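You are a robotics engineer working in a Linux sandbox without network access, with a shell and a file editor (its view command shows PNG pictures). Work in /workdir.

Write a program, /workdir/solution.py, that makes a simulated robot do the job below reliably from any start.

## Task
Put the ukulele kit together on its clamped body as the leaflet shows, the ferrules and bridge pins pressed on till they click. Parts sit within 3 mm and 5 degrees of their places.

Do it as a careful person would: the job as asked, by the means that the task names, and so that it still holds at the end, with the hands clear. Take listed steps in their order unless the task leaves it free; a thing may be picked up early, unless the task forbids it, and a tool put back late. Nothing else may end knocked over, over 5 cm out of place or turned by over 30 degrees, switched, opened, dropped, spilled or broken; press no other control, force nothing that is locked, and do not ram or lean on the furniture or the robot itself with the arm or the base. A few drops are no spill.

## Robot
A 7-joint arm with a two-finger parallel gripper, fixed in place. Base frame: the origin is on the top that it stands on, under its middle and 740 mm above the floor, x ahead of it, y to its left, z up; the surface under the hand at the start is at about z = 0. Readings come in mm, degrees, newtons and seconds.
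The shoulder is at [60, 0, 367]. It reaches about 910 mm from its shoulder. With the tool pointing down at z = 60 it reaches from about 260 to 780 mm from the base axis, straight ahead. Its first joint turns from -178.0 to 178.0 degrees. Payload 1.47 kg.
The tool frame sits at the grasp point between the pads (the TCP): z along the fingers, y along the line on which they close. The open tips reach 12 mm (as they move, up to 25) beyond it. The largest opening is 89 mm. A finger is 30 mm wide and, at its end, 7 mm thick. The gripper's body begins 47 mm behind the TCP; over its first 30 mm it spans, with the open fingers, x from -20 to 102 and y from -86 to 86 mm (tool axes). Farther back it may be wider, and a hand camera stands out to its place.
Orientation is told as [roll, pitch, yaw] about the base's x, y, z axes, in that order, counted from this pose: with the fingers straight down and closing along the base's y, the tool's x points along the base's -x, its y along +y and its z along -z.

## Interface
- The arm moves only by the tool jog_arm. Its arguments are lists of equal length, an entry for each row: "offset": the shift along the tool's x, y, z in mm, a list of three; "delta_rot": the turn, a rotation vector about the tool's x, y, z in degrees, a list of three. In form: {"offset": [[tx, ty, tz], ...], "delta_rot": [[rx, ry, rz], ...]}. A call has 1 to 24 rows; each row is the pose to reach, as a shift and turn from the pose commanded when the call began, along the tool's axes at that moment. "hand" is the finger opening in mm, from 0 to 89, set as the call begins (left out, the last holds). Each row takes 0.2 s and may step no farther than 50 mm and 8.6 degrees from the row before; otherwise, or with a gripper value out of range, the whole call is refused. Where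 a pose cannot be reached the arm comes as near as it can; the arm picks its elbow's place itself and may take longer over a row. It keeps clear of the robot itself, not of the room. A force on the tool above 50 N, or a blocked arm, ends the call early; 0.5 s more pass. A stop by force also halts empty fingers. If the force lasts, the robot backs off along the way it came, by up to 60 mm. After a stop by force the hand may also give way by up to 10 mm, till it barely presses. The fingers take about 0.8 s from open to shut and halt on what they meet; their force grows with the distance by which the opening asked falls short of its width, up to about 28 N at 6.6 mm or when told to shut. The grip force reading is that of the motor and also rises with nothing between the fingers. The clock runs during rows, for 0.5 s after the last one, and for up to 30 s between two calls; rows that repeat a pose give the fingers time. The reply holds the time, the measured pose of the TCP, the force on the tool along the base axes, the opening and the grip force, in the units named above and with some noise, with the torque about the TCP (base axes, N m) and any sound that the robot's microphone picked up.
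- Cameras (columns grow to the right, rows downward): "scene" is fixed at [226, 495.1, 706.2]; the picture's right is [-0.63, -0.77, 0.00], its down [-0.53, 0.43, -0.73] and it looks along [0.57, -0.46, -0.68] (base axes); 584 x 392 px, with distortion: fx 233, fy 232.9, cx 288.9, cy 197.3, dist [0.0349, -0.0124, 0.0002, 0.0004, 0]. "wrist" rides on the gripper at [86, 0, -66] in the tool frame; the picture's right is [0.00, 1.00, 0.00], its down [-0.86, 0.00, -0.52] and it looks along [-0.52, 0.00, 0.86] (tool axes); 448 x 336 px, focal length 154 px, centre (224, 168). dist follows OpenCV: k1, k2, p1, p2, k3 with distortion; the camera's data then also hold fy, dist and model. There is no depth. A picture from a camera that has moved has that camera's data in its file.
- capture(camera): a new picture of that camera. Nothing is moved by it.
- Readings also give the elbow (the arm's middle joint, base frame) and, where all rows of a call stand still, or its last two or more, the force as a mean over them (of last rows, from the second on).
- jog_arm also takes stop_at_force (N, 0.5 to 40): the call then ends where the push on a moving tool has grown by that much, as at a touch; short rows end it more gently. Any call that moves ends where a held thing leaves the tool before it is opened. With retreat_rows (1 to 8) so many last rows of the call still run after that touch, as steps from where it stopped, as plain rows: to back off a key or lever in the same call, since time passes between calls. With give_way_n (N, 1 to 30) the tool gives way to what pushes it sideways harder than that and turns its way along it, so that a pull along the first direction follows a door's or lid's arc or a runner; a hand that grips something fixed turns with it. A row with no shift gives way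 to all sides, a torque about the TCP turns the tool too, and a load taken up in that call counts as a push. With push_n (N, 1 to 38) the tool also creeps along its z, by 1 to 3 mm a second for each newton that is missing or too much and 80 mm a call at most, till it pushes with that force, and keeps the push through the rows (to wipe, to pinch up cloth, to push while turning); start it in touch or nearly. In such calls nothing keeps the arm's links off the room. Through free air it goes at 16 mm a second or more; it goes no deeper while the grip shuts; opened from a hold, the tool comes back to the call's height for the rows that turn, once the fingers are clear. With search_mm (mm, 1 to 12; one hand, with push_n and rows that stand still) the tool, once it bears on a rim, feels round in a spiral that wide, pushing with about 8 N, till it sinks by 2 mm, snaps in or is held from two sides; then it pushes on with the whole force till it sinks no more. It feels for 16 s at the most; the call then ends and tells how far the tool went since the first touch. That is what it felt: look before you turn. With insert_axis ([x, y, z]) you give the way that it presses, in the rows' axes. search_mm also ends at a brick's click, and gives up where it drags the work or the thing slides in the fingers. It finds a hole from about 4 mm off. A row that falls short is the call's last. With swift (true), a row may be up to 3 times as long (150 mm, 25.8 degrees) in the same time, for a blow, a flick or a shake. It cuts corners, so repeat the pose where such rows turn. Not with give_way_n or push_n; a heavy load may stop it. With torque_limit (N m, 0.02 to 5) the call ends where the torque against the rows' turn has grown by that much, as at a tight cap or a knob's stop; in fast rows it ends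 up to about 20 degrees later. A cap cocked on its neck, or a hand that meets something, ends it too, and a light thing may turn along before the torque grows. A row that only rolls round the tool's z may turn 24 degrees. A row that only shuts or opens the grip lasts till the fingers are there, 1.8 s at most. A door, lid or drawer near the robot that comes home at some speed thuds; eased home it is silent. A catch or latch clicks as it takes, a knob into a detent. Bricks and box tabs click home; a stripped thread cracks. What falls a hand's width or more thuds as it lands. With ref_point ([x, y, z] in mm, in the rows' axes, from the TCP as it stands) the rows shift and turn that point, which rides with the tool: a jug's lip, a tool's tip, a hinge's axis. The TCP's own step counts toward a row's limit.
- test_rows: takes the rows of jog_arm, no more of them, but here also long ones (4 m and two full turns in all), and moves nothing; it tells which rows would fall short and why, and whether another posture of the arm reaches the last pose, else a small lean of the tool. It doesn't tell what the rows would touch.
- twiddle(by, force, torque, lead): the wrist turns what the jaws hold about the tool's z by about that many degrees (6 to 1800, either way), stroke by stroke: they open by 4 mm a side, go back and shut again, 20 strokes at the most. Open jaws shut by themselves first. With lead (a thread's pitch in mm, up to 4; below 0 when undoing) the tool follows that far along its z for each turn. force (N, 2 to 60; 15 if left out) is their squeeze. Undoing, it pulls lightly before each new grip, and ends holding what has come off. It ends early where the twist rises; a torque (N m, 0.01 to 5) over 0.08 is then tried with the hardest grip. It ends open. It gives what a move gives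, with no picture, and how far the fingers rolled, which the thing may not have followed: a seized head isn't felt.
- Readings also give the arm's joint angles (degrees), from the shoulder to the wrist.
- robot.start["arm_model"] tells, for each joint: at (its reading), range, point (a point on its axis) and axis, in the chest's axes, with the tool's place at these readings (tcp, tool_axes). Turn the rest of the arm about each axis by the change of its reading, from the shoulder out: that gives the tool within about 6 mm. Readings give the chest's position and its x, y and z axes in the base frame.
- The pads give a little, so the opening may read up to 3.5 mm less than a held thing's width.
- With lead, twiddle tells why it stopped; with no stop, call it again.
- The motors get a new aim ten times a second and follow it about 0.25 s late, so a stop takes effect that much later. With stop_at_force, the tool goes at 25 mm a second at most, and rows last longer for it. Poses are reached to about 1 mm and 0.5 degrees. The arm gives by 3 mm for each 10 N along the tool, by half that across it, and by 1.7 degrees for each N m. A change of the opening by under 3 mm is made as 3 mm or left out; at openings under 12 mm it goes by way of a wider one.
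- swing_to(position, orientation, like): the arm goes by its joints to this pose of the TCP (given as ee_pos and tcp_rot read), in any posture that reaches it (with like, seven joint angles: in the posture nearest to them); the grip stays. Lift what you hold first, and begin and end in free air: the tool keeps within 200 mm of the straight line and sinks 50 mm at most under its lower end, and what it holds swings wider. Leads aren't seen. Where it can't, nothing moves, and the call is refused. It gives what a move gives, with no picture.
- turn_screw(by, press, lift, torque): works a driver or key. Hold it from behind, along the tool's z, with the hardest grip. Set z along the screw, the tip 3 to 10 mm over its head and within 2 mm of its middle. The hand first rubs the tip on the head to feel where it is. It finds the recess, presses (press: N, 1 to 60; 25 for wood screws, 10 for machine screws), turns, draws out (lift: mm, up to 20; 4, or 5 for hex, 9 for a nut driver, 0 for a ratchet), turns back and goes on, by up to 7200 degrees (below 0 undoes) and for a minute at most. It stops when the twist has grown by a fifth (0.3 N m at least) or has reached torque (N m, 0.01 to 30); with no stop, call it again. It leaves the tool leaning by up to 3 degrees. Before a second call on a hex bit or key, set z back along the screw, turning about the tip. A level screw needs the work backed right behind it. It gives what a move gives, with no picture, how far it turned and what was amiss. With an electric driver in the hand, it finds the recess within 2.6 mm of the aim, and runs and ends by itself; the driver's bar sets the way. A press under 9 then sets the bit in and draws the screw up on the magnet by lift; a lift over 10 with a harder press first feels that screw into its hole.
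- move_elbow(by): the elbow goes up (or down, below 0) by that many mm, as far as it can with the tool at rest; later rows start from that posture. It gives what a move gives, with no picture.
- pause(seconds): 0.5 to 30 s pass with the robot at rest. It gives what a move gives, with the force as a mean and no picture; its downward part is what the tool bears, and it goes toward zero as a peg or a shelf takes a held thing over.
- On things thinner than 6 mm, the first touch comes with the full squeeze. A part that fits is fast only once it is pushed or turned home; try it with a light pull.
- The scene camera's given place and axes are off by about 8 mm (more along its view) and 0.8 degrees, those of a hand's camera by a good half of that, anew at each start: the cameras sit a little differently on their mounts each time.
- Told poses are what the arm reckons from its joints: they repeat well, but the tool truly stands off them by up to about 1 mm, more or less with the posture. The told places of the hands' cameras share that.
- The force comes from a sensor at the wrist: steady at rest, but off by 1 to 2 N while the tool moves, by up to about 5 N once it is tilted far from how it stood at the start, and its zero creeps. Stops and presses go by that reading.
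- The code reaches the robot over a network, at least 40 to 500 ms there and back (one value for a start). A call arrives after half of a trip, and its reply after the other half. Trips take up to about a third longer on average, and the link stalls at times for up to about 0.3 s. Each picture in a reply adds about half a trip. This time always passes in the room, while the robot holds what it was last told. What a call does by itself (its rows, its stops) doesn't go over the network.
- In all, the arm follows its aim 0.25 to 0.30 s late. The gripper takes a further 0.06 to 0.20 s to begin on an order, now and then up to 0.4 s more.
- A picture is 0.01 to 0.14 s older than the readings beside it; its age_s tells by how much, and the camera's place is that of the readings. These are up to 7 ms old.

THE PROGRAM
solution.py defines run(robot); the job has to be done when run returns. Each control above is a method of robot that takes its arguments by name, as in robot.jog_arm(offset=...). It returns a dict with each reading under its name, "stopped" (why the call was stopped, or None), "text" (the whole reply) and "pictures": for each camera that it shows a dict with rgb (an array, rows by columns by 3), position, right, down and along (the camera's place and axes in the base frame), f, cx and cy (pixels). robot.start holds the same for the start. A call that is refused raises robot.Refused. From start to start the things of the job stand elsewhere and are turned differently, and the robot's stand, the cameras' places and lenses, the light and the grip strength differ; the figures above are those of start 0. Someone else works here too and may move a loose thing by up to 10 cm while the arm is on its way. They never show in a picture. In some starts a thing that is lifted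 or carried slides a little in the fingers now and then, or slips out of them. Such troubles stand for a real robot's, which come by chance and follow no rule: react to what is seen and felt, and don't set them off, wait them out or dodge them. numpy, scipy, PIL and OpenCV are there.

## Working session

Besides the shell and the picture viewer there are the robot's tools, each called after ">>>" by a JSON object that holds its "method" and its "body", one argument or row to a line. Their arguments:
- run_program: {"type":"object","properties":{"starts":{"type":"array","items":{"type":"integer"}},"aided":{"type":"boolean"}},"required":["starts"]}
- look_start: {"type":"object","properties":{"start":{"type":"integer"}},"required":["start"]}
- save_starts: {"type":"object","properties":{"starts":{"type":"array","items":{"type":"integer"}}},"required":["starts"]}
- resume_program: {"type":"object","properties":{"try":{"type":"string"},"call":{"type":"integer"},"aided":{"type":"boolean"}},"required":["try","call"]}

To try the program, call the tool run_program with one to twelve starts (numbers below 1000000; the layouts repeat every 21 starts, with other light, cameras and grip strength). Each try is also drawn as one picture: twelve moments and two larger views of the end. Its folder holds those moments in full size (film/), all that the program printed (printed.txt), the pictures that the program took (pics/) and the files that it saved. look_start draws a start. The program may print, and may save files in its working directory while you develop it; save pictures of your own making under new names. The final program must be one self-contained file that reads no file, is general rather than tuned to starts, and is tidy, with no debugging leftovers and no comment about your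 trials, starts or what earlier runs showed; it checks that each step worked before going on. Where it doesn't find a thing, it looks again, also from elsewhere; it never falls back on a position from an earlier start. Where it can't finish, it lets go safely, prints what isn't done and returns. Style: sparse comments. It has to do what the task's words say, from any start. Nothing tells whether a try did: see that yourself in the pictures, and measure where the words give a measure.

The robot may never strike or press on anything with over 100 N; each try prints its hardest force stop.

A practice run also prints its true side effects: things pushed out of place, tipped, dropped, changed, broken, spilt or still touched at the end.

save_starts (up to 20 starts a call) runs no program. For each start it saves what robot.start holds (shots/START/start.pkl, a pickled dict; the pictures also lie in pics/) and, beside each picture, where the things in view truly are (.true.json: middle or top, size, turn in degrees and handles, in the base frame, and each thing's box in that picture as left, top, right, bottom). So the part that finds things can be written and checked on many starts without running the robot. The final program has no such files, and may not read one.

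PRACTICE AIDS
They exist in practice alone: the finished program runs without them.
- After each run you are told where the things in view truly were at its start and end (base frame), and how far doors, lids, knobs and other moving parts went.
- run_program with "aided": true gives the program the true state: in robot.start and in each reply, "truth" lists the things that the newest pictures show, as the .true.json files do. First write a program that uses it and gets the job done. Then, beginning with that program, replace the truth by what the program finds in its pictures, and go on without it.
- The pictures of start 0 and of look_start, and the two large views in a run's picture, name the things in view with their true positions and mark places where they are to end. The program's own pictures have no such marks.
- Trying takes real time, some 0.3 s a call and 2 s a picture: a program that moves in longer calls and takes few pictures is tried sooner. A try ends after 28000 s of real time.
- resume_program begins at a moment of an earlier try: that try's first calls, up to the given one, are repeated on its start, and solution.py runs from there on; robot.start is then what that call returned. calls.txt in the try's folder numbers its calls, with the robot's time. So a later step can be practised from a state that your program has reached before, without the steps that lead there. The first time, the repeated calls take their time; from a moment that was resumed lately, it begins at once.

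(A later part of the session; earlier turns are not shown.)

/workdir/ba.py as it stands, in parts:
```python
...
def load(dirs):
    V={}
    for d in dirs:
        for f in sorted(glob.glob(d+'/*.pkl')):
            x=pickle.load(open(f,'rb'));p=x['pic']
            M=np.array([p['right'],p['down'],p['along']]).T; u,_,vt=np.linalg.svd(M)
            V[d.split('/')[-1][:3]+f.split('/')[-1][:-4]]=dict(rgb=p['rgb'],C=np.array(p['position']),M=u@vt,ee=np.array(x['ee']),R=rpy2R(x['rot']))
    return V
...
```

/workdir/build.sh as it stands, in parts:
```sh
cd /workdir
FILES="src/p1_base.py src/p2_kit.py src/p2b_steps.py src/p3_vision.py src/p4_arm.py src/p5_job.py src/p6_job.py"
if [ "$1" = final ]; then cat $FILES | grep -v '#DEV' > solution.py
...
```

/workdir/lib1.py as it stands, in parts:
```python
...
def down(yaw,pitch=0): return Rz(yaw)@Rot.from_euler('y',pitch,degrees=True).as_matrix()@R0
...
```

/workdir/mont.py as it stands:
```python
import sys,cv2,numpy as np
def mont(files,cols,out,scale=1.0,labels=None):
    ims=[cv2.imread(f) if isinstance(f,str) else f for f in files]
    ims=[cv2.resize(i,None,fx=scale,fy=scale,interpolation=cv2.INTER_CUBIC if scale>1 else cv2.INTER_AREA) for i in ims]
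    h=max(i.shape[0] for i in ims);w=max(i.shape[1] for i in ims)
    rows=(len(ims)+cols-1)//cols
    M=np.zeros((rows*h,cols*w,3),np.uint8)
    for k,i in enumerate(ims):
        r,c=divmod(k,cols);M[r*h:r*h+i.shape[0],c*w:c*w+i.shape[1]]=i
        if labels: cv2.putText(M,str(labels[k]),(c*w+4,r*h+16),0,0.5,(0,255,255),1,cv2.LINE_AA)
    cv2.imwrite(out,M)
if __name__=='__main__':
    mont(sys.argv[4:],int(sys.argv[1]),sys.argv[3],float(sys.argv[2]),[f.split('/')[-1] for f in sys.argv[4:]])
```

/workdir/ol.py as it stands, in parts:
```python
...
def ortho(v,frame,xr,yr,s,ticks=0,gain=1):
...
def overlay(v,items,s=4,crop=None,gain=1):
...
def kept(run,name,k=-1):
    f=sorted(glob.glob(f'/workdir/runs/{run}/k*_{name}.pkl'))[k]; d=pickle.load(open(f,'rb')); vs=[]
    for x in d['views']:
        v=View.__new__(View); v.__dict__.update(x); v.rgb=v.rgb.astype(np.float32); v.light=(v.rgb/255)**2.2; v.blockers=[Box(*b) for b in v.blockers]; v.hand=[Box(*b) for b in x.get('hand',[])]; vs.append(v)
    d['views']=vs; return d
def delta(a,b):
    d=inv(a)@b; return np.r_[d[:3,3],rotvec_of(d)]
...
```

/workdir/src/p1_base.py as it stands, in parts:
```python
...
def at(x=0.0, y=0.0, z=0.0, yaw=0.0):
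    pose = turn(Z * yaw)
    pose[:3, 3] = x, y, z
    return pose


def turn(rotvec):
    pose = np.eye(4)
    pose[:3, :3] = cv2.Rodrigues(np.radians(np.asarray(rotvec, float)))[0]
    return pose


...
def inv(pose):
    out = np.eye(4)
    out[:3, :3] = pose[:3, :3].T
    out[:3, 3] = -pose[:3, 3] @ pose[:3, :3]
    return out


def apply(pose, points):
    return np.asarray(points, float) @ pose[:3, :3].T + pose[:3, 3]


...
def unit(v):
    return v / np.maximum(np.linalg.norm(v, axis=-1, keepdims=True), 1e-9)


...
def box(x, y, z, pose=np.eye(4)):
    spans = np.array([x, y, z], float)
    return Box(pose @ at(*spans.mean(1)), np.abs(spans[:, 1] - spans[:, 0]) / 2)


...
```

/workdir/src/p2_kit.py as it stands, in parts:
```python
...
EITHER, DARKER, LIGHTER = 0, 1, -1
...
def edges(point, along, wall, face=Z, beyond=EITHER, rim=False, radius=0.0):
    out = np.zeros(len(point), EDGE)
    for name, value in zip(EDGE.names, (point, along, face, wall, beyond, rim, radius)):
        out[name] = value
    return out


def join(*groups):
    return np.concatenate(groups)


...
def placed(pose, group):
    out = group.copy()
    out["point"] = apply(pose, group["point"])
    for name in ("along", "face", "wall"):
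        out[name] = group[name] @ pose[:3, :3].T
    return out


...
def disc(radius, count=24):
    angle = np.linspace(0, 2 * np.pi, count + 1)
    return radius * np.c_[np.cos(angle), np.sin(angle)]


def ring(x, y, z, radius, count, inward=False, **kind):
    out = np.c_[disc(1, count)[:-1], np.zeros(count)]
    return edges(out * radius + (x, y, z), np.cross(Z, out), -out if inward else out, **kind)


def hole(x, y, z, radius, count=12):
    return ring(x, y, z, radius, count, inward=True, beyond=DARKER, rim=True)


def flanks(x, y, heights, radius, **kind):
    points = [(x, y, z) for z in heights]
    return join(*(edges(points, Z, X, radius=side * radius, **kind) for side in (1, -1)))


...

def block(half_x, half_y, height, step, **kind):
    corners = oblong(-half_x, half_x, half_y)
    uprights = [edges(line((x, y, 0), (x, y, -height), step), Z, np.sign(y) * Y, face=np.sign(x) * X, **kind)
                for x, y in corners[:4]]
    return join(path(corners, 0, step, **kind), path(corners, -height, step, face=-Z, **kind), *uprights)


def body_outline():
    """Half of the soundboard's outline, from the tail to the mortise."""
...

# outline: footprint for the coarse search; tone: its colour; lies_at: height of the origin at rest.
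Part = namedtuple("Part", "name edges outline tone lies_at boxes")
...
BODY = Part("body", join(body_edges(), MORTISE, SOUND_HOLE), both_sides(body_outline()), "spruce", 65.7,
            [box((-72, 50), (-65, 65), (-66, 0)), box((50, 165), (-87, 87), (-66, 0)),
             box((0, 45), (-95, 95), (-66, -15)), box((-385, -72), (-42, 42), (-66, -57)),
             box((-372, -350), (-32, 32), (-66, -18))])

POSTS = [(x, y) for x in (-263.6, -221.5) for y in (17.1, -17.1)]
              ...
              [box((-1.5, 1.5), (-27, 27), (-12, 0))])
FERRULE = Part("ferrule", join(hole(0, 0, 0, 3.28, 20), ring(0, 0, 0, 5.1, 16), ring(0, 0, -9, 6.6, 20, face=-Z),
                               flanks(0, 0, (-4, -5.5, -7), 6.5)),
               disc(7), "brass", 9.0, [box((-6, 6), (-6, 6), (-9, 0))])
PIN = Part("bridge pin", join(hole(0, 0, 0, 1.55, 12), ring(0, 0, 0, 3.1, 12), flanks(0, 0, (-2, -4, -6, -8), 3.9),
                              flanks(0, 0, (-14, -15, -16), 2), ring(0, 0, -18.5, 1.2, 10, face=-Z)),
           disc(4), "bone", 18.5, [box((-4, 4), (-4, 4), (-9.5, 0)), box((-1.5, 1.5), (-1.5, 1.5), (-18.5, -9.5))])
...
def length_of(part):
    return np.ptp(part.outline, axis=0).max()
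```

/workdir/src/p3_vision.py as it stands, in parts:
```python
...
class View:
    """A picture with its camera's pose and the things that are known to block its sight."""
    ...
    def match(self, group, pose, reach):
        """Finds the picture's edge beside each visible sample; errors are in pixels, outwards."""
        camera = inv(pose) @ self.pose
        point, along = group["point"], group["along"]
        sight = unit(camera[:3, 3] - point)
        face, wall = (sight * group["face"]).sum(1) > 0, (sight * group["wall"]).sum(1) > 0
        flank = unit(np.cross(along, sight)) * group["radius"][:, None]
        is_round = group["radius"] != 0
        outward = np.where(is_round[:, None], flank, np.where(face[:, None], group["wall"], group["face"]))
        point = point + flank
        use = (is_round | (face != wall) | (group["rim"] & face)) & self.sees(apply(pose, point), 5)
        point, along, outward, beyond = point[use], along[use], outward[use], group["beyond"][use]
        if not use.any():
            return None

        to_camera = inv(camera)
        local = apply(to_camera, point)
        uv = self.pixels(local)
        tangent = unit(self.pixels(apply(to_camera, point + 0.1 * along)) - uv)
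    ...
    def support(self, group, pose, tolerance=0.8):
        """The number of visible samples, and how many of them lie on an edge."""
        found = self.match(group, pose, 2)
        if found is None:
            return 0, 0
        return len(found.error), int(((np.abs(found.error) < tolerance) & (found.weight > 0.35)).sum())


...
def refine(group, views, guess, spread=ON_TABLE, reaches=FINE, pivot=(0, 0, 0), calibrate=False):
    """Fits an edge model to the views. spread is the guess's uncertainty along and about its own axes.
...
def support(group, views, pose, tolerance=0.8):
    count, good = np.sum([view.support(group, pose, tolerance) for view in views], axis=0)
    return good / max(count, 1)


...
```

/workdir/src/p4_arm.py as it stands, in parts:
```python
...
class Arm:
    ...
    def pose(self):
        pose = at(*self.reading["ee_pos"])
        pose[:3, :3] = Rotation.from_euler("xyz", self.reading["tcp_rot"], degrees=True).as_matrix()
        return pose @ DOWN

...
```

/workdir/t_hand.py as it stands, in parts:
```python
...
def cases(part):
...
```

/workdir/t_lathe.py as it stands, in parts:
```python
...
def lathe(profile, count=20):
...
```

```bash
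cd /workdir && cat dev_tail.py ol.py lg.sh t_hand.py t_lathe.py exp1.py; ls runs; nproc; free -g
```

```text
import pickle, time
np.set_printoptions(suppress=True, precision=2, linewidth=220, floatmode="fixed")
_kept = [0]
_log = open('log.txt', 'w')
def note(*a):
    print(*[round(float(x), 2) if isinstance(x, (float, np.floating)) else x for x in a], flush=True, file=_log)
def delta(a, b):
    d = inv(a) @ b
    return np.r_[d[:3, 3], rotvec_of(d)]
def keep(name, views, **more):
    out = []
    for v in views:
        d = {k: x for k, x in v.__dict__.items() if k not in ("light", "rgb", "blockers", "hand")}
        d["rgb"] = v.rgb.astype(np.uint8); d["blockers"] = [tuple(b) for b in v.blockers]; d["hand"] = [tuple(b) for b in v.hand]
        out.append(d)
    _kept[0] += 1
    pickle.dump(dict(views=out, **more), open(f"k{_kept[0]:03d}_{name.replace(' ', '')}.pkl", "wb"))
# offline helpers
import pickle,glob,sys
exec(''.join(open('/workdir/src/'+f+'.py').read() for f in 'p1_base p2_kit p2b_steps p3_vision p4_arm p5_job p6_job'.split()))
from mont import mont
np.set_printoptions(suppress=True,precision=2,linewidth=200)
HE={'005_start3':[-1.93,-2.5,1.63,.08,-.11,-.4],'004_start3':[-1.93,-2.5,1.63,.08,-.11,-.4],'006_start18':[1.06,1.43,-.77,-.05,-.03,.05]}
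def old(run,pat):
    out=[]
    for f in sorted(glob.glob(f'/workdir/runs/{run}/{pat}.pkl')):
        x=pickle.load(open(f,'rb')); v=View(x['pic'],twist(HE[run])); v.name=f.split('/')[-1][:-4]
        T=at(*x['ee']); T[:3,:3]=Rotation.from_euler('xyz',x['rot'],degrees=True).as_matrix(); v.tool=T@DOWN
        v.blockers=moved(v.tool,hand_boxes(89,1.5)); out.append(v)
    return out
def ortho(v,frame,xr,yr,s,ticks=0,gain=1):
    xs=np.arange(xr[0],xr[1],1/s);ys=np.arange(yr[1],yr[0],-1/s)
    g=apply(frame,np.stack(np.meshgrid(xs,ys,[0.]),-1)[:,:,0])
    uv=v.pixels(apply(inv(v.pose),g)).astype(np.float32)
    im=cv2.remap(v.rgb[:,:,::-1].astype(np.uint8),uv[...,0],uv[...,1],cv2.INTER_CUBIC)
    if gain!=1: im=(255*(im/255.)**(1/gain)).astype(np.uint8)
    if ticks:
        for x in range(int(np.ceil(xr[0]/ticks))*ticks,int(xr[1]),ticks):
            for y in range(int(np.ceil(yr[0]/ticks))*ticks,int(yr[1]),ticks):
                cv2.circle(im,(int(round((x-xr[0])*s)),int(round((yr[1]-y)*s))),1,(0,255,0),-1)
    return im
def overlay(v,items,s=4,crop=None,gain=1):
    im=cv2.resize(v.rgb[:,:,::-1].astype(np.uint8),None,fx=s,fy=s,interpolation=cv2.INTER_CUBIC)
    if gain!=1: im=(255*(im/255.)**(1/gain)).astype(np.uint8)
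    allp=[]
    for group,pose in items:
        m=v.match(group,pose,2)
        if m is None: continue
        uv=v.pixels(apply(inv(v.pose)@pose,m.point)); allp.append(uv)
        for p,e,w in zip(uv,m.error,m.weight):
            cv2.circle(im,tuple(int(round(c*16)) for c in (p+.5)*s-.5),16,(0,255,0) if abs(e)<.8 and w>.35 else (0,0,255),-1,cv2.LINE_AA,4)
    if crop is not None:
        if np.isscalar(crop): crop=(crop,crop)
        if len(crop)==2:
            a=np.concatenate(allp) if allp else np.array([[224,168]]); c=(a.min(0)+a.max(0))/2; crop=(c[0]-crop[0]/2,c[1]-crop[1]/2,*crop)
        x,y,w,h=[int(k) for k in crop]; x=int(np.clip(x,0,448-w)); y=int(np.clip(y,0,336-h)); im=im[y*s:(y+h)*s,x*s:(x+w)*s]
    return im
def kept(run,name,k=-1):
    f=sorted(glob.glob(f'/workdir/runs/{run}/k*_{name}.pkl'))[k]; d=pickle.load(open(f,'rb')); vs=[]
    for x in d['views']:
        v=View.__new__(View); v.__dict__.update(x); v.rgb=v.rgb.astype(np.float32); v.light=(v.rgb/255)**2.2; v.blockers=[Box(*b) for b in v.blockers]; v.hand=[Box(*b) for b in x.get('hand',[])]; vs.append(v)
    d['views']=vs; return d
def delta(a,b):
    d=inv(a)@b; return np.r_[d[:3,3],rotvec_of(d)]
def note(*a): print(*a)
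def keep(*a,**k): pass
# usage: lg.sh run_start [awk step regex]
sed 's/np.float64//g; s/array//g; s/  */ /g; s/\[ /[/g; s/-0\.00/0/g; s/0\.00/0/g' /workdir/runs/$1/log.txt | cut -c1-${W:-170} | awk -v r="${2:-.}" '/=====/{p=($0~r)} p'
from ol import *
from t_lathe import lathe
import re
def cases(part):
    out=[]
    for f in sorted(glob.glob(f'runs/014*/k*_{part}*_hand.pkl')):
        out.append(f)
    seen={}; res=[]
    for f in out:
        run=f.split('/')[1]; name=f.split('/')[2][5:-4]; k=seen[run,name]=seen.get((run,name),-1)+1
        if k>1: continue
        d=kept(run,name,k); v=d['views'][0]; v.blockers=v.hand
        res.append((run[-1]+name[-6]+str(k),v,kept(run,name,0)['before']))
    return res
if __name__=='__main__':
    rows=[]
    for part,size in (('bridgepin',(26,34)),('ferrule',(26,34))):
        cs=cases(part); print(len(cs)); ims=[]
        for n,v,h in cs[1::4][:9] if part=='bridgepin' else cs[::4][:9]:
            c=apply(h,(0,0,-9 if part=='bridgepin' else -4.5)); sight=unit(c-apply(inv(v.tool),v.pose[:3,3]))
            fr=np.eye(4); fr[:3,0]=Y; fr[:3,1]=np.cross(Y,sight); fr[:3,3]=c
            im=ortho(v,v.tool@fr,(-10,10),(-13,13),8,0,1.5)
            for z,col in ((0,(0,0,255)),(-9.5 if part=='bridgepin' else -9,(0,255,0)),(-18.5,(0,0,255)))[:3 if part=='bridgepin' else 2]:
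                p=apply(h,(0,0,z)); e=apply(inv(v.tool),v.pose[:3,3]); q=e+(p-e)*((c-e)@sight)/((p-e)@sight)-c
                cv2.circle(im,(int((q@fr[:3,0]+10)*8),int((13-q@fr[:3,1])*8)),1,col,-1)
            ims.append(im)
        rows.append(np.hstack(ims))
    cv2.imwrite('v/a.png',np.vstack(rows))
from ol import *
from scipy.optimize import least_squares
def lathe(profile, count=20):
    p=np.array(profile,float); d=unit(np.diff(p,axis=0)); n=np.c_[-d[:,1],d[:,0]]
    out=np.c_[disc(1,count)[:-1],np.zeros(count)]
    gs=[edges(out*r+Z*z,np.cross(Z,out),out*b[0]+Z*b[1],face=out*a[0]+Z*a[1]) for (r,z),a,b in zip(p[1:-1],n,n[1:])]
    for (a,b),m in zip(zip(p,p[1:]),n):
        if m[0]>0.95:
            for t in np.linspace(0,1,int((a[1]-b[1])/1.2)+2)[1:-1]:
                r,z=a+(b-a)*t; gs.append(flanks(0,0,[z],r))
    return join(*gs)
def fer(q): 
    R,a,b,c=q
    return lathe([(0,0),(R-a,0),(R-a*c,-b*c),(R,-b),(R,-9),(0,-9)])
def pin(q):
    R,a,b,L,s0,s1,t,tl=q
    return lathe([(0,0),(R-a,0),(R-a*.3,-b*.3),(R,-b),(R,-L),(s0,-L),(s1,-18.5+tl),(t,-18.5),(0,-18.5)],16)
def fitall(build,q,cases):
    q=np.array(q,float)
    for it in range(5):
        for c in cases: c[1]=refine(build(q),c[0],c[1],c[2],pivot=(0,0,-5)).pose
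        def res(q):
            g=build(q); e=[]
            for vs,p,_ in cases:
                for v in vs:
                    m=v.match(g,p,1.5)
                    if m is not None: e.append(np.c_[m.error,m.weight])
            e=np.concatenate(e); return (np.minimum(e[:,0]**2,0.6)*e[:,1]).sum()/e[:,1].sum()
        for k in range(len(q)):
            xs=q[k]+np.linspace(-.3,.3,7)*(0.3 if build is fer and k==3 else 1); ys=[res(np.r_[q[:k],x,q[k+1:]]) for x in xs]; q[k]=xs[np.argmin(ys)]
    print(q,res(q)); return q
def best(g,vs,c,lies,spread):
    out=[]
    for lie in lies:
        for yaw in range(0,360,30 if abs(lie[2,2])<.5 else 360):
            f=refine(g,vs,at(*c,yaw)@lie,spread,(3,2,1.5,1.5),pivot=(0,0,-5)); out.append((f.share,f.pose))
    return max(out,key=lambda o:o[0])
if __name__=='__main__':
    S=(1.5,1.5,1.5,6,6,6); ims=[]
    cases=[]
    for run,n in (('016_start3','ferrule1'),('016_start3','ferrule4'),('016_start3','ferrule2'),('016_start3','ferrule3'),('016_start8','ferrule1'),('016_start8','ferrule2')):
        d=kept(run,'lie'+n); vs=d['views'][1:]; t=d['truth']
        s,p=best(fer([6.8,2,2,.3]),vs,t['centre'],[turn(Y*t['tilt'])@at(z=4.5)],S); print(n,s,len(vs),tilt_of(p),apply(p,(0,0,-4.5))); cases.append([vs,p,S])
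    q=fitall(fer,[6.8,2,2,.3],cases)
    ims.append(np.hstack([overlay(v,[(fer(q),c[1])],8,(30,30)) for c in cases[:3:2] for v in c[0][1:4]]))
    cases=[]; q=[4.1,1.3,2,9.5,2.1,1.7,.9,1.2]
    for run,n in (('016_start3','bridgepin1'),('016_start3','bridgepin2'),('016_start8','bridgepin1'),('016_start8','bridgepin2')):
        d=kept(run,'lie'+n); vs=d['views'][1:]; t=d['truth']
        s,p=best(pin(q),vs,t['centre'],[turn(Y*t['tilt'])@at(z=9.25)],S); print(n,s,len(vs),tilt_of(p),apply(p,(0,0,-4.5))); cases.append([vs,p,S])
    q=fitall(pin,q,cases)
    ims.append(np.hstack([overlay(v,[(pin(q),c[1])],8,(30,30)) for c in cases[:3:2] for v in c[0][:3]]))
    cv2.imwrite('v/a.png',np.vstack(ims))
def run(robot):
    job, steps = Job(robot), leaflet()
    arm = job.arm
    job.find_body()
    job.survey([NECK, FRETBOARD, BRIDGE, ROSETTE, HOLDER])
    def raw(offset, n=3):
        o = (np.array(offset, float) @ arm.pose[:3, :3]).tolist()
        arm.reading = robot.jog_arm(offset=[o] * n, delta_rot=[[0, 0, 0]] * n)
    arm.fingers(0)
    grid = apply(job.body, [(x, y, -65) for x in range(-520, 421, 10) for y in range(-230, 171, 10)])
    rad = np.hypot(*(grid - SHOULDER)[:, :2].T); bear = np.degrees(np.arctan2(grid[:, 1], grid[:, 0] - 60))
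    room = box_distance(job.obstacles(), grid + 8 * Z) * (np.abs(bear) < 80)
    for r, spot in [(r, None) for r in (260, 350, 450, 560, 660)] + [(0, apply(job.body, (x, 45, 0))) for x in (130, 60, -40)]:
        if spot is None:
            k = np.argmax(np.where(abs(rad - r) < 12, room, -1)); spot = grid[k]
            if room[k] < 45: continue
        p = polar(at(*spot) @ DOWN); p[2:] = spot[2] + 45, 180, 0, 0
        try:
            if not job.visit([(0, unpolar(p))], 5): continue
        except Trouble: continue
        arm.shift((0, 0, -25), 1, stop_at_force=2); arm.wait(); arm.shift((0, 0, 1)); arm.wait()
        f0, p0, total = arm.force, arm.pose, np.zeros(3)
        R = at(yaw=p[0])[:3, :3]
        note("compliance", p[:3].round(), np.round(arm.reading["joint angles"]))
        for i in range(10):
            f = arm.force - f0
            step = np.r_[f[:2] * 0.3, -np.clip((22 - f[2]) * 0.3, -2, 2)]; total += step
            raw(step); arm.wait()
            note(" ", total @ R, (arm.pose - p0)[:3, 3] @ R, (arm.force - f0) @ R)
        raw(-total); raw((0, 0, 30)); arm.aim = arm.pose
    job.visit([(0, unpolar([b, 640, 330, 180, 0, 0])) for b in (-60, -45, 45, 60)], 5)
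    u = unit((arm.pose[:3, 3] - SHOULDER) * (1, 1, 0)); p0 = arm.pose[:3, 3]
    for d in (30, 30, 30, 30, 0, -10, -10, -10, -40):
        raw(u * d); note("reach", d, (arm.pose[:3, 3] - p0) @ u, arm.reading["stopped"], [l for l in arm.reading["text"].splitlines() if not l.split(":")[0] in arm.reading])
002_start1
003_start3
004_start3
005_start3
006_start18
007_start13
008_start1
008_start11
008_start13
009_start3
010_start3
011_start0
011_start18
011_start3
012_start0
012_start10
012_start13
012_start18
012_start3
012_start7
013_start18
013_start3
014_start0
014_start1
014_start2
014_start4
014_start5
014_start6
014_start7
014_start8
015_start1
016_start2
016_start3
016_start8
017_start5
017_start8
2
               total        used        free      shared  buff/cache   available
Mem:               3           0           3           0           0           3
Swap:              0           0           0
```

View /workdir/v/a.png

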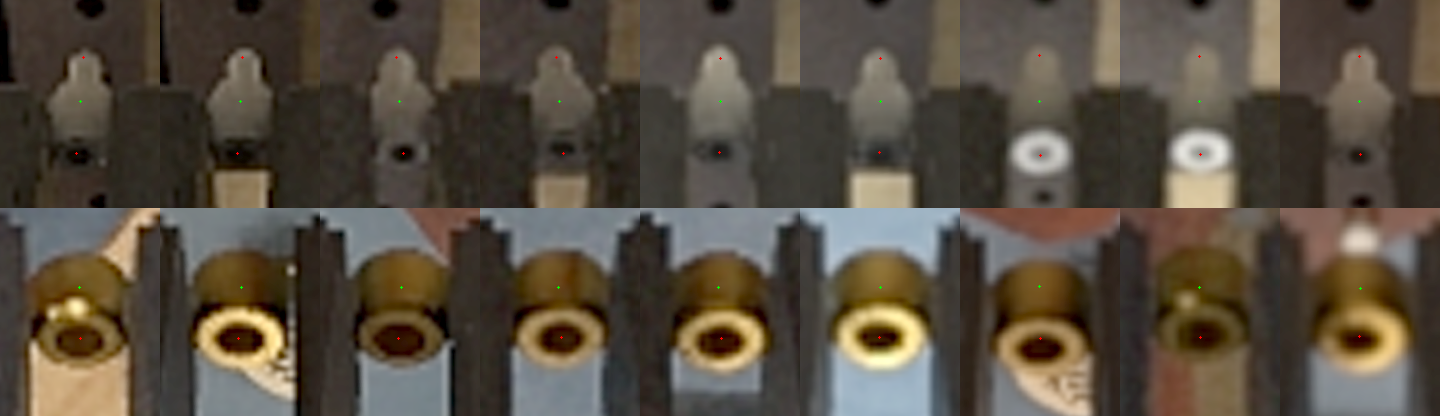

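```bash
cd /workdir && grep -h '!!' runs/014*/log.txt | grep -v snap | cut -c1-220 | sort | uniq | head -20; cat > t2.py <<'E'
from ol import *
import glob
d=kept('014_start2','neck_sock'); B=d['base']
vs=[]
for f in sorted(glob.glob('runs/014_start2/pics/*wrist.png'))[:12]: print(f)
E
python3 t2.py; ls runs/014_start2 | head -20; ls runs/006_start18 | head -80 | tr '\n' ' '
```

```text
  !! 1029.6 [] stopped in row 3: the held thing left the tool; the commanded pose is now the measured one 0.0 [ 477.70 -110.10   45.50]
  !! 145.6 ['heard: thud'] stopped in row 9: the held thing left the tool; the commanded pose is now the measured one 0.0 [363.90 161.90 128.40]
  !! 148.2 [] stopped in row 9: the held thing left the tool; the commanded pose is now the measured one 0.0 [379.30  50.30 126.90]
  !! 180.7 ['heard: thud'] stopped in row 12: the held thing left the tool; the commanded pose is now the measured one 0.0 [378.50 153.80 126.50]
  !! 208.8 [] stopped in row 5: the held thing left the tool; the commanded pose is now the measured one 8.8 [553.50 131.50 125.10]
  !! 247.4 [] stopped in row 6: the held thing left the tool; the commanded pose is now the measured one 8.0 [553.20 133.30 124.90]
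  !! 253.0 [] stopped in row 6: the held thing left the tool; the commanded pose is now the measured one 8.0 [296.30 485.70 124.00]
  !! 290.2 [] stopped in row 6: the held thing left the tool; the commanded pose is now the measured one 9.1 [294.40 442.10 124.60]
  !! 318.2 [] stopped in row 6: the held thing left the tool; the commanded pose is now the measured one 9.5 [263.70 486.00 137.20]
  !! 379.1 [] stopped in row 6: the held thing left the tool; the commanded pose is now the measured one 8.0 [295.80 443.50 124.60]
  !! 445.2 [] stopped in row 5: the held thing left the tool; the commanded pose is now the measured one 9.5 [263.30 442.80 125.30]
  !! 528.9 [] stopped in row 5: the held thing left the tool; the commanded pose is now the measured one 8.3 [499.80 127.80 137.40]
  !! 80.4 [] stopped in row 4: the held thing left the tool; the commanded pose is now the measured one 0.0 [ 575.40 -368.10  153.30]
  !! 929.3 [] stopped in row 6: the force on the tool passed its limit at 54 N (the readings are from after the stop); the commanded pose is now the measured one 0.0 [ 229.70 -182.80   99.30]
  !! short (np.float64(12.729100518104103), np.float64(0.14142134726242897)) [75.8, 28.4, -8.7, 115.4, 7.1, 37.0, 92.5] chest axes: [[1.0, 0.0, 0.0], [0.0, 1.0, 0.0], [0.0, 0.0, 1.0]]
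  !! short (np.float64(12.890694317995415), np.float64(0.5099018891296186)) [57.5, 24.6, 4.4, 121.4, -3.7, 33.8, 34.6] chest axes: [[1.0, 0.0, 0.0], [0.0, 1.0, 0.0], [0.0, 0.0, 1.0]]
  !! short (np.float64(13.433167906342833), np.float64(0.20000000000000004)) [57.0, 24.5, 4.6, 121.6, -3.4, 33.8, 94.6] chest axes: [[1.0, 0.0, 0.0], [0.0, 1.0, 0.0], [0.0, 0.0, 1.0]]
  !! short (np.float64(13.489625643434286), np.float64(0.1)) [57.3, 28.7, 10.4, 115.1, -7.9, 37.3, 12.5] chest axes: [[1.0, 0.0, 0.0], [0.0, 1.0, 0.0], [0.0, 0.0, 1.0]]
  !! short (np.float64(13.592277219068167), np.float64(0.10000000000000007)) [69.3, 30.2, -5.6, 112.2, 4.3, 37.5, 121.3] chest axes: [[1.0, 0.0, 0.0], [0.0, 1.0, 0.0], [0.0, 0.0, 1.0]]
  !! short (np.float64(3.1259322713120534), np.float64(0.5613265669745626)) [-23.9, 13.9, -7.8, 164.3, 32.5, 2.6, -21.8] chest axes: [[1.0, 0.0, 0.0], [0.0, 1.0, 0.0], [0.0, 0.0, 1.0]]
runs/014_start2/pics/000_wrist.png
runs/014_start2/pics/005_wrist.png
runs/014_start2/pics/008_wrist.png
runs/014_start2/pics/012_wrist.png
runs/014_start2/pics/015_wrist.png
runs/014_start2/pics/019_wrist.png
runs/014_start2/pics/024_wrist.png
runs/014_start2/pics/027_wrist.png
runs/014_start2/pics/031_wrist.png
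runs/014_start2/pics/034_wrist.png
runs/014_start2/pics/040_wrist.png
runs/014_start2/pics/046_wrist.png
calls.txt
film
film.png
k001_neck_src.pkl
k002_neck_hand.pkl
k003_neck_hand.pkl
k004_neck_sock.pkl
k005_neck_hand.pkl
k006_neck_hand.pkl
k007_neck_hand.pkl
k008_neck_hand.pkl
k009_neck_hand.pkl
k010_neck_hand.pkl
k011_neck_done.pkl
k012_ferrule1_src.pkl
k013_ferrule1_hand.pkl
k014_ferrule1_hand.pkl
k015_ferrule1_sock.pkl
k016_ferrule2_src.pkl
k017_ferrule2_hand.pkl
body_0.pkl body_1.pkl body_2.pkl br_o0.pkl br_o1.pkl br_o2.pkl br_o3.pkl br_t0.pkl br_t1.pkl br_t2.pkl br_t3.pkl calls.txt dow_o0.pkl dow_o2.pkl dow_o3.pkl dow_t0.pkl dow_t2.pkl fb_0.pkl fb_1.pkl fb_2.pkl fb_3.pkl fb_5.pkl fer_o0.pkl fer_o1.pkl fer_o2.pkl fer_t0.pkl fer_t1.pkl fer_t2.pkl film film.png hand_0.pkl hand_12.pkl hand_20.pkl hand_30.pkl hand_40.pkl hand_60.pkl hand_8.pkl hand_89.pkl head_o1.pkl head_o2.pkl head_t0.pkl heel_o0.pkl heel_o1.pkl heel_o2.pkl heel_t0.pkl heel_t1.pkl heel_t2.pkl mid_o0.pkl mid_o1.pkl mid_o2.pkl mid_t0.pkl mid_t1.pkl mid_t2.pkl mort_o0.pkl mort_o1.pkl mort_o2.pkl mort_o3.pkl mort_t0.pkl mort_t1.pkl mort_t2.pkl mort_t3.pkl nut_o0.pkl nut_o1.pkl nut_o2.pkl nut_t0.pkl nut_t1.pkl nut_t2.pkl pics pin_o0.pkl pin_o1.pkl pin_o2.pkl pin_t0.pkl pin_t1.pkl printed.txt rest_0.pkl rest_1.pkl rest_2.pkl ros_o0.pkl ros_o1.pkl ros_o2.pkl 
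```

```bash
cd /workdir && cat > t2.py <<'E'
from ol import *
import json
from PIL import Image
def pics(run,corr):
    out=[]
    for f in sorted(glob.glob(f'runs/{run}/pics/*wrist.png')):
        j=json.load(open(f[:-4]+'.json')); j['rgb']=np.array(Image.open(f).convert('RGB')); out.append(View(j,corr)); out[-1].name=f[-13:-10]
    return out
if __name__=='__main__':
    d=kept('014_start2','neck_sock'); B=d['base']; v0=d['views'][0]; corr=inv(v0.told)@v0.pose
    vs=pics('014_start2',corr)
    print([(v.name,apply(inv(B),v.pose[:3,3]).round()) for v in vs[:11]])
    ims=[ortho(vs[k],B@at(z=-56.7),(-420,220),(-150,150),1.1,50,1.3) for k in (1,3,5,6,7,8)]
    cv2.imwrite('v/a.png',np.vstack([np.hstack(ims[i:i+2]) for i in (0,2,4)]))
E
python3 t2.py
```

```text
[('000', array([-171.,    9.,  309.])), ('005', array([ 11., -77., 191.])), ('008', array([-10.,  -1., 222.])), ('012', array([-11., 100., 147.])), ('015', array([ -3.,  83., 191.])), ('019', array([ 69.,  50., 222.])), ('024', array([128.,  -9., 191.])), ('027', array([290.,  16., 293.])), ('031', array([-92., -33., 293.])), ('034', array([-379.,   -5.,  294.])), ('040', array([-329.,  132.,  272.]))]
```

View /workdir/v/a.png

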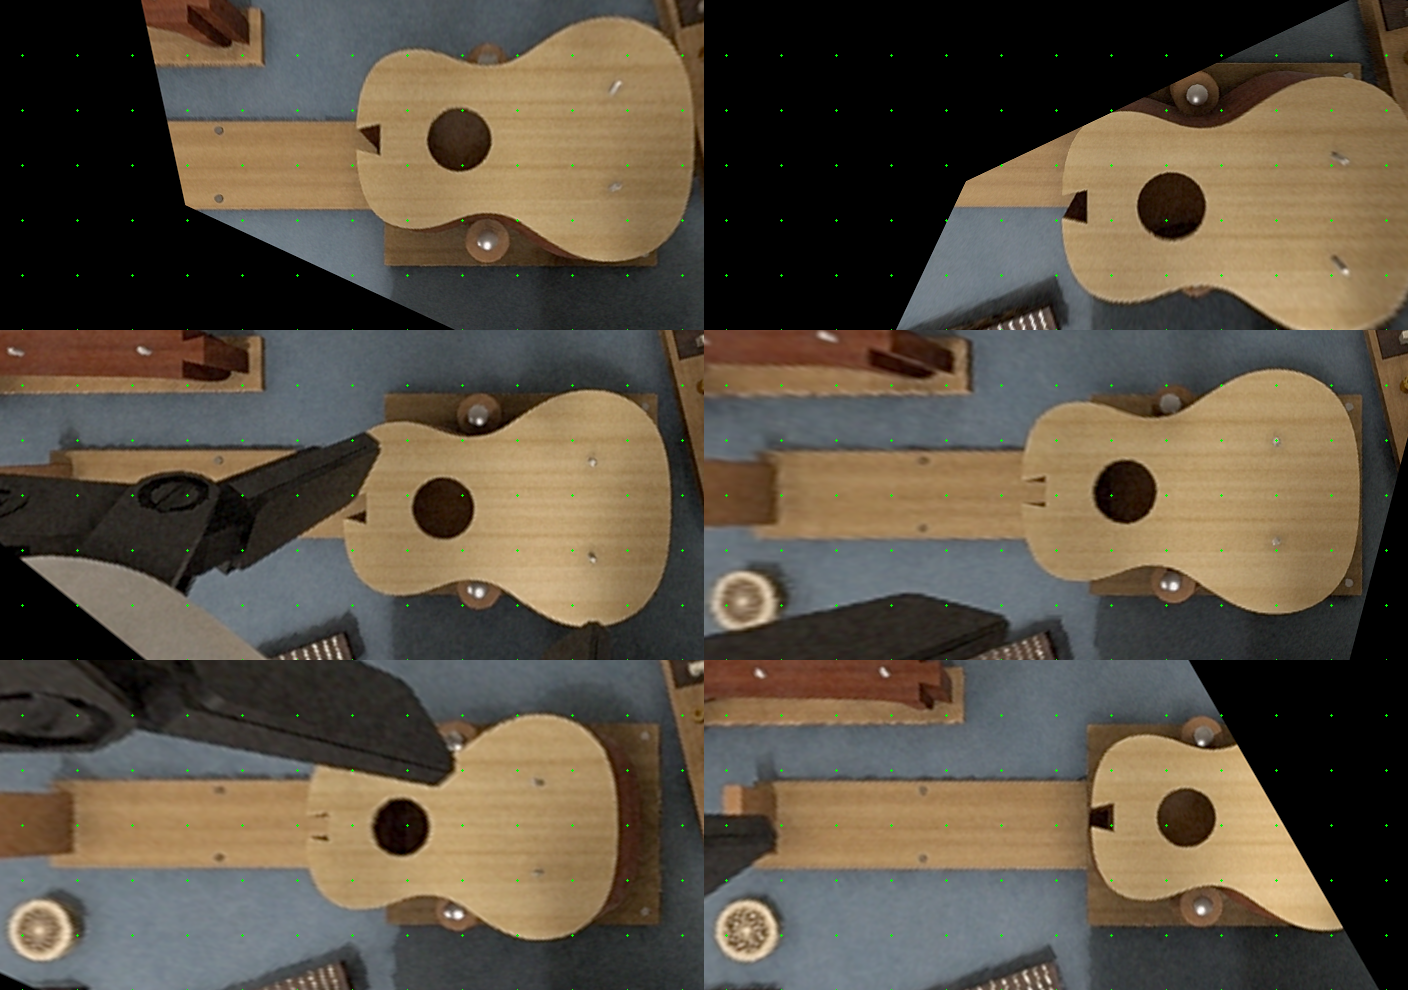

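```bash
cd /workdir
python3 - <<'E'
import re
s=open('src/p2_kit.py').read()
s=s.replace('''def block(half_x''','''def lathe(profile, count=16):
    """The outline of a turned part; its (radius, z) profile runs from the top down."""
    profile = np.array(profile, float)
    normals = unit(np.diff(profile, axis=0))[:, ::-1] * (-1, 1)
    out = np.c_[disc(1, count)[:-1], np.zeros(count)]
    groups = [edges(out * r + Z * z, np.cross(Z, out), out * b[0] + Z * b[1], face=out * a[0] + Z * a[1])
              for (r, z), a, b in zip(profile[1:-1], normals, normals[1:])]
    for a, b, normal in zip(profile, profile[1:], normals):
        if normal[0] > 0.95:
            groups += [flanks(0, 0, [z], r) for r, z in np.linspace(a, b, int((a[1] - b[1]) / 1.5) + 2)[1:-1]]
    return join(*groups)


def block(half_x''')
s=s.replace('''# outline: footprint''','''def body_slabs():
    x, y = body_outline().T
    cuts = [-72, -62, -48, 10, 40, 60, 80, 130, 148, 158, 165]
    halves = [y[(x > a - 1) & (x < b + 1)].max() for a, b in zip(cuts, cuts[1:])]
    return [box((a, b), (-half, half), (-66, 0)) for a, b, half in zip(cuts, cuts[1:], halves)]


# outline: footprint''')
s=s.replace('''            [box((-72, 50), (-65, 65), (-66, 0)), box((50, 165), (-87, 87), (-66, 0)),
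             box((0, 45), (-95, 95), (-66, -15)), box((-385, -72), (-42, 42), (-66, -57)),
             box((-372, -350), (-32, 32), (-66, -18))])
''','''            body_slabs())
JIG = [box((-70, 177), (-91, 91), (-66, -56.7)), box((-375, -70), (-40, 40), (-66, -56.7)),
       box((8, 42), (-87, 87), (-66, -35)), box((-372, -350), (-32, 32), (-66, -18))]
''')
open('src/p2_kit.py','w').write(s)
E
cat > t2.py <<'E'
from t_hand import *
def pin(q):
    R,a,b,L,s0,s1,t,tl,H=q
    return lathe([(0,0),(R-a,0),(R,-b),(R,-L),(s0,-L),(s1,-H+tl),(t,-H),(0,-H)],16)
def fer(q):
    R,a,b,H,r=q
    return join(lathe([(0,0),(R-a,0),(R,-b),(R,-H),(0,-H)],20),hole(0,0,0,r,16))
def run(build,q,cs,free):
    q=np.array(q,float)
    def res(q):
        g=build(q); e=[]
        for n,v,h in cs:
            m=v.match(g,v.tool@h,1.5); e.append(np.c_[m.error,m.weight])
        e=np.concatenate(e); return (np.minimum(e[:,0]**2,0.6)*e[:,1]).sum()/e[:,1].sum()
    for it in range(2):
        for k in free:
            xs=q[k]+np.linspace(-.6,.6,7)/(it+1); ys=[res(np.r_[q[:k],x,q[k+1:]]) for x in xs]; q[k]=xs[np.argmin(ys)]
    g=build(q); sh=np.array([v.support(g,v.tool@h) for n,v,h in cs]); print(q,res(q),sh[:,0].mean(),np.percentile(sh[:,1]/sh[:,0],[5,25,50,75])); return q
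cp=cases('bridgepin'); cf=cases('ferrule')
for P,cs in ((PIN,cp),(FERRULE,cf)):
    sh=np.array([v.support(P.edges,v.tool@h) for n,v,h in cs]); print('old',sh[:,0].mean(),np.percentile(sh[:,1]/sh[:,0],[5,25,50,75]))
qp=run(pin,[4.1,1.3,1.5,9.8,2.2,1.8,1.0,1.0,18.5],cp,[0,1,3,4,5,6,8])
qf=run(fer,[6.7,1.3,1.5,9,3.3],cf,[0,1,3,4])
cv2.imwrite('v/a.png',np.vstack([np.hstack([overlay(v,[(g,v.tool@h)],6,(26,34),1.6) for n,v,h in cs[1::4][:9]]) for g,cs in ((pin(qp),cp),(fer(qf),cf))]))
E
python3 t2.py
```

```text
old 29.041666666666668 [0.49 0.65 0.75 0.84]
old 35.24324324324324 [0.53 0.74 0.86 0.91]
[ 4.   1.1  1.5  9.3  1.8  2.   1.4  1.  18.2] 0.23624488703844213 38.541666666666664 [0.43 0.55 0.6  0.63]
[6.6 1.2 1.5 8.9 3. ] 0.18826972754435126 29.756756756756758 [0.52 0.8  0.86 0.9 ]
```

View /workdir/v/a.png

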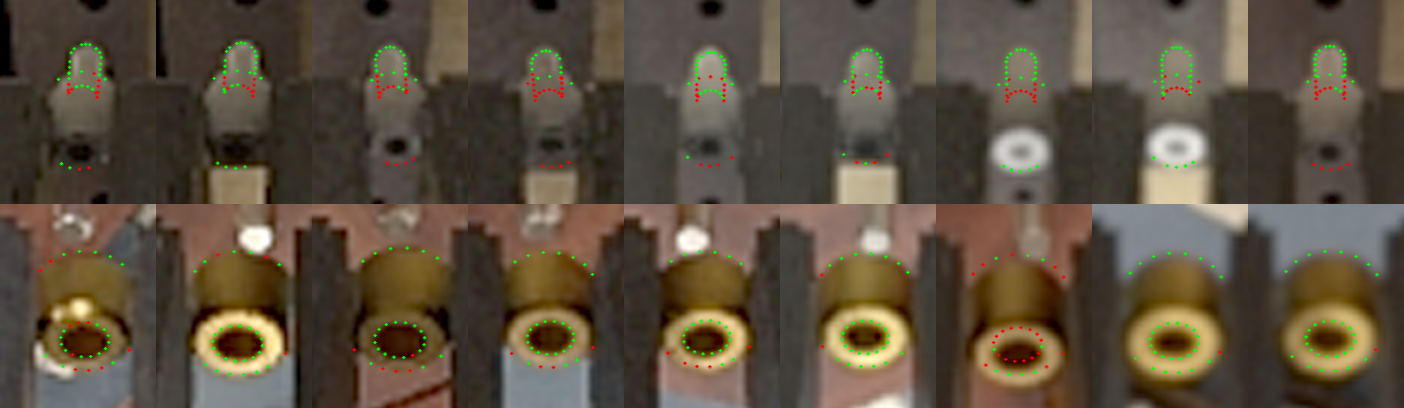

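```bash
cd /workdir && python3 - <<'E'
s=open('src/p2_kit.py').read()
a=s.index('FERRULE = Part('); b=s.index('INSET =')
s=s[:a]+'''FERRULE = Part("ferrule", join(lathe([(0, 0), (5.3, 0), (6.65, -1.6), (6.65, -9), (0, -9)], 20), hole(0, 0, 0, 3.15, 16),
                               ring(0, 0, -9, 3.15, 16, inward=True, face=-Z, beyond=DARKER, rim=True)),
               disc(6.8), "brass", 9.0, [box((-6.2, 6.2), (-6.2, 6.2), (-9, 0))])
PIN = Part("bridge pin", join(lathe([(0, 0), (2.9, 0), (4, -1.5), (4, -9)]), hole(0, 0, 0, 1.5, 8),
                              lathe([(2, -13), (2, -17.3), (1.4, -18.3), (0, -18.3)])),
           disc(4.15), "bone", 18.5, [box((-4, 4), (-4, 4), (-9.5, 0)), box((-1.5, 1.5), (-1.5, 1.5), (-18.5, -9.5))])

'''+s[b:]
open('src/p2_kit.py','w').write(s)
E
cat > t2.py <<'E'
from t_hand import *
import time
def in_hand(part, view, held, pinch):
    small = length_of(part) < 60
    sight = pinch - apply(inv(view.tool), view.pose[:3, 3])
    frame = at(*pinch) @ turn(Y * np.degrees(np.arctan2(sight[0], sight[2])))
    group, base = placed(inv(frame) @ held, part.edges), view.tool @ frame
    spread = (0.8, 0.3, 0.02, 0.3, 1.5, 0.3)
    def fitted(guess): return refine(group, [view], guess, spread)
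    fit = fitted(base)
    if fit.share < 0.8:
        slides = itertools.product(np.arange(-5, 5.1, 1), (0,), (0, -10, 10, -20, 20))
        guesses = [(np.hypot(x, z) + abs(swing) / 5, base @ at(x, 0, z) @ turn(Y * swing)) for x, z, swing in slides]
        guesses.sort(key=lambda g: g[0] / 100 - support(group, [view], g[1], 1.0))
        for _, guess in guesses[:4]:
            other = fitted(guess)
            if other.share > max(fit.share + 0.08, 0.6):
                fit = other
    return inv(view.tool) @ fit.pose @ inv(frame) @ held, fit, frame
rng=np.random.default_rng(0)
for P,nm,pz,tipz in ((PIN,'bridgepin',-3.5,-18.5),(FERRULE,'ferrule',-4,-9)):
    cs=cases(nm); R=[]
    for n,v,h in cs:
        out,fit,fr=in_hand(P,v,h,apply(h,(0,0,pz)))
        d0=(apply(out,(0,0,tipz))-apply(h,(0,0,tipz)))@fr[:3,:3]; sw=delta(fr,out@inv(h)@fr)[4]
        s=rng.uniform(-4,4); h2=fr@at(s,0,0)@inv(fr)@h
        o2,f2,fr2=in_hand(P,v,h2,apply(h2,(0,0,pz)))
        d1=(apply(o2,(0,0,tipz))-apply(out,(0,0,tipz)))@fr[:3,:3]
        R.append([fit.share,*d0,sw,s,f2.share,d1[0],delta(fr,o2@inv(out)@fr)[4]])
    R=np.array(R); print(nm,'share,dx,dy,dz,swing,s,share2,err2,sw2'); print(np.percentile(R,[0,10,50,90,100],axis=0))
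    print([(cs[i][0],R[i]) for i in range(len(R)) if abs(R[i,1])>.7 or abs(R[i,7])>.5 or abs(R[i,4])>4])
E
python3 t2.py
```

```text
bridgepin share,dx,dy,dz,swing,s,share2,err2,sw2
[[  0.58  -1.78  -0.33  -4.01 -10.05  -3.98   0.58 -11.81 -20.02]
 [  0.67  -0.38  -0.23  -0.01  -1.48  -3.21   0.71  -0.05  -0.29]
 [  0.88  -0.    -0.07   0.12  -0.71   0.66   0.83   0.01   0.03]
 [  1.     0.19   0.22   0.25   0.04   3.18   1.     0.08   0.45]
 [  1.     0.56   0.3    1.56  19.67   3.98   1.     3.06  20.03]]
[('121', array([  0.71,   0.08,   0.27,   0.03,  -0.17,  -3.87,   0.71, -11.81, -20.02])), ('141', array([ 0.88,  0.04,  0.3 , -4.01, 19.67,  1.84,  0.88, -0.  ,  0.03])), ('440', array([ 0.67,  0.14, -0.25,  0.14, -0.83,  1.36,  0.75,  3.06, 10.85])), ('620', array([ 0.79, -0.94,  0.23,  0.07, -0.37,  0.2 ,  0.71,  1.39,  1.04])), ('640', array([ 0.83,  0.01, -0.07,  0.15, -0.84,  3.47,  0.79,  1.91,  9.27])), ('810', array([  0.75,  -0.82,  -0.11,   1.12,  -7.49,   0.57,   0.79,   0.23, -12.83])), ('820', array([  0.67,  -1.78,  -0.33,   1.56, -10.05,   0.75,   0.72,   0.05,   0.05]))]
ferrule share,dx,dy,dz,swing,s,share2,err2,sw2
[[ 0.61 -2.2  -0.18 -1.43 -8.89 -3.58  0.63 -0.47 -7.84]
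 [ 0.64 -0.38 -0.15 -0.56 -0.04 -3.2   0.65 -0.06 -0.22]
 [ 0.74 -0.04 -0.03 -0.03  0.4  -0.32  0.72 -0.01 -0.01]
 [ 0.83  0.51  0.12  0.    8.81  3.47  0.83  0.03  0.06]
 [ 0.85  1.08  0.14  0.58 18.38  3.96  0.85  0.83  9.08]]
[('010', array([ 0.74,  0.26, -0.05, -0.55,  8.94, -3.33,  0.76, -0.01,  0.01])), ('011', array([ 0.63,  0.45, -0.05, -0.57,  8.72,  2.66,  0.66, -0.  ,  0.01])), ('131', array([ 0.66, -0.15,  0.07, -0.01,  0.14,  2.37,  0.68,  0.83,  8.62])), ('240', array([ 0.76, -0.26, -0.09,  0.51, -8.07, -2.4 ,  0.71,  0.52,  7.87])), ('241', array([ 0.78,  0.2 , -0.06,  0.02, -0.26,  3.54,  0.73,  0.83,  9.08])), ('630', array([ 0.79, -2.2 ,  0.01,  0.58, -8.89, -0.48,  0.79,  0.03,  0.  ])), ('631', array([ 0.74, -1.18,  0.02, -0.04,  0.67,  3.64,  0.74, -0.03, -0.07])), ('710', array([ 0.79,  1.08,  0.1 , -0.69,  9.07,  0.96,  0.71, -0.47, -7.84])), ('840', array([ 0.69,  0.6 , -0.07, -0.67, 10.39,  2.29,  0.68, -0.01, -0.04])), ('841', array([ 0.74,  0.44, -0.18, -1.43, 18.38, -0.68,  0.72,  0.01,  0.05]))]
```

```bash
cd /workdir && python3 - <<'E'
s=open('src/p3_vision.py').read()
s=s.replace('use = (is_round | (face != wall) | (group["rim"] & face)) & self.sees','use = (is_round | np.where(group["rim"], face, face != wall)) & self.sees')
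open('src/p3_vision.py','w').write(s)
s=open('src/p2_kit.py').read()
s=s.replace('(5.3, 0), (6.65, -1.6), (6.65, -9)','(5.4, 0), (6.6, -1.5), (6.6, -9)').replace('3.15, 16','3.1, 16')
open('src/p2_kit.py','w').write(s)
s=open('t2.py').read()
s=s.replace('(0, -10, 10, -20, 20))','(0,))').replace('0.3, 1.5, 0.3)','0.3, 0.7, 0.3)').replace('guesses[:4]','guesses[:2]')
open('t2.py','w').write(s)
E
python3 t2.py; grep -h -E '^(source|item|socket|seated)' runs/014*/log.txt runs/013*/log.txt | awk '{print $1, int($2*10)/10}' | sort | uniq -c | tr '\n' ';'
```

```text
bridgepin share,dx,dy,dz,swing,s,share2,err2,sw2
[[ 0.58 -0.4  -0.34 -0.04 -0.56 -3.98  0.58 -3.39 -0.13]
 [ 0.67 -0.2  -0.25 -0.01 -0.45 -3.21  0.67 -0.08 -0.07]
 [ 0.83  0.06 -0.07  0.04 -0.23  0.66  0.83  0.01  0.01]
 [ 0.97  0.28  0.2   0.08  0.03  3.18  0.97  0.07  0.08]
 [ 1.    0.53  0.27  0.09  0.25  3.98  1.    0.17  0.37]]
[('120', array([ 0.64,  0.53, -0.09, -0.02,  0.12, -3.67,  0.58, -3.39,  0.15]))]
ferrule share,dx,dy,dz,swing,s,share2,err2,sw2
[[ 0.61 -1.26 -0.16 -0.02 -0.08 -3.58  0.65 -0.08 -0.06]
 [ 0.77 -0.37 -0.15 -0.01  0.05 -3.2   0.77 -0.04 -0.04]
 [ 0.87 -0.03 -0.03 -0.01  0.17 -0.32  0.87 -0.01 -0.01]
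 [ 0.97  0.28  0.12 -0.    0.24  3.47  0.97  0.03  0.01]
 [ 1.    0.49  0.15  0.    0.29  3.96  1.    0.21  0.03]]
[('630', array([ 0.77, -1.26,  0.03, -0.01,  0.14, -0.48,  0.77, -0.01, -0.01])), ('631', array([ 0.93, -1.19,  0.02, -0.02,  0.24,  3.64,  0.93, -0.02, -0.02]))]
      1 item 0.4;      4 item 0.6;     21 item 0.7;     18 item 0.8;     12 item 0.9;     14 item 1;      1 seated 0.5;      2 seated 0.6;      1 seated 0.7;      6 seated 0.8;     20 seated 0.9;     18 seated 1;      1 socket 0.4;      2 socket 0.6;      2 socket 0.7;     38 socket 0.8;     35 socket 0.9;     12 socket 1;      5 source 0.8;     51 source 0.9;     44 source 1;
```

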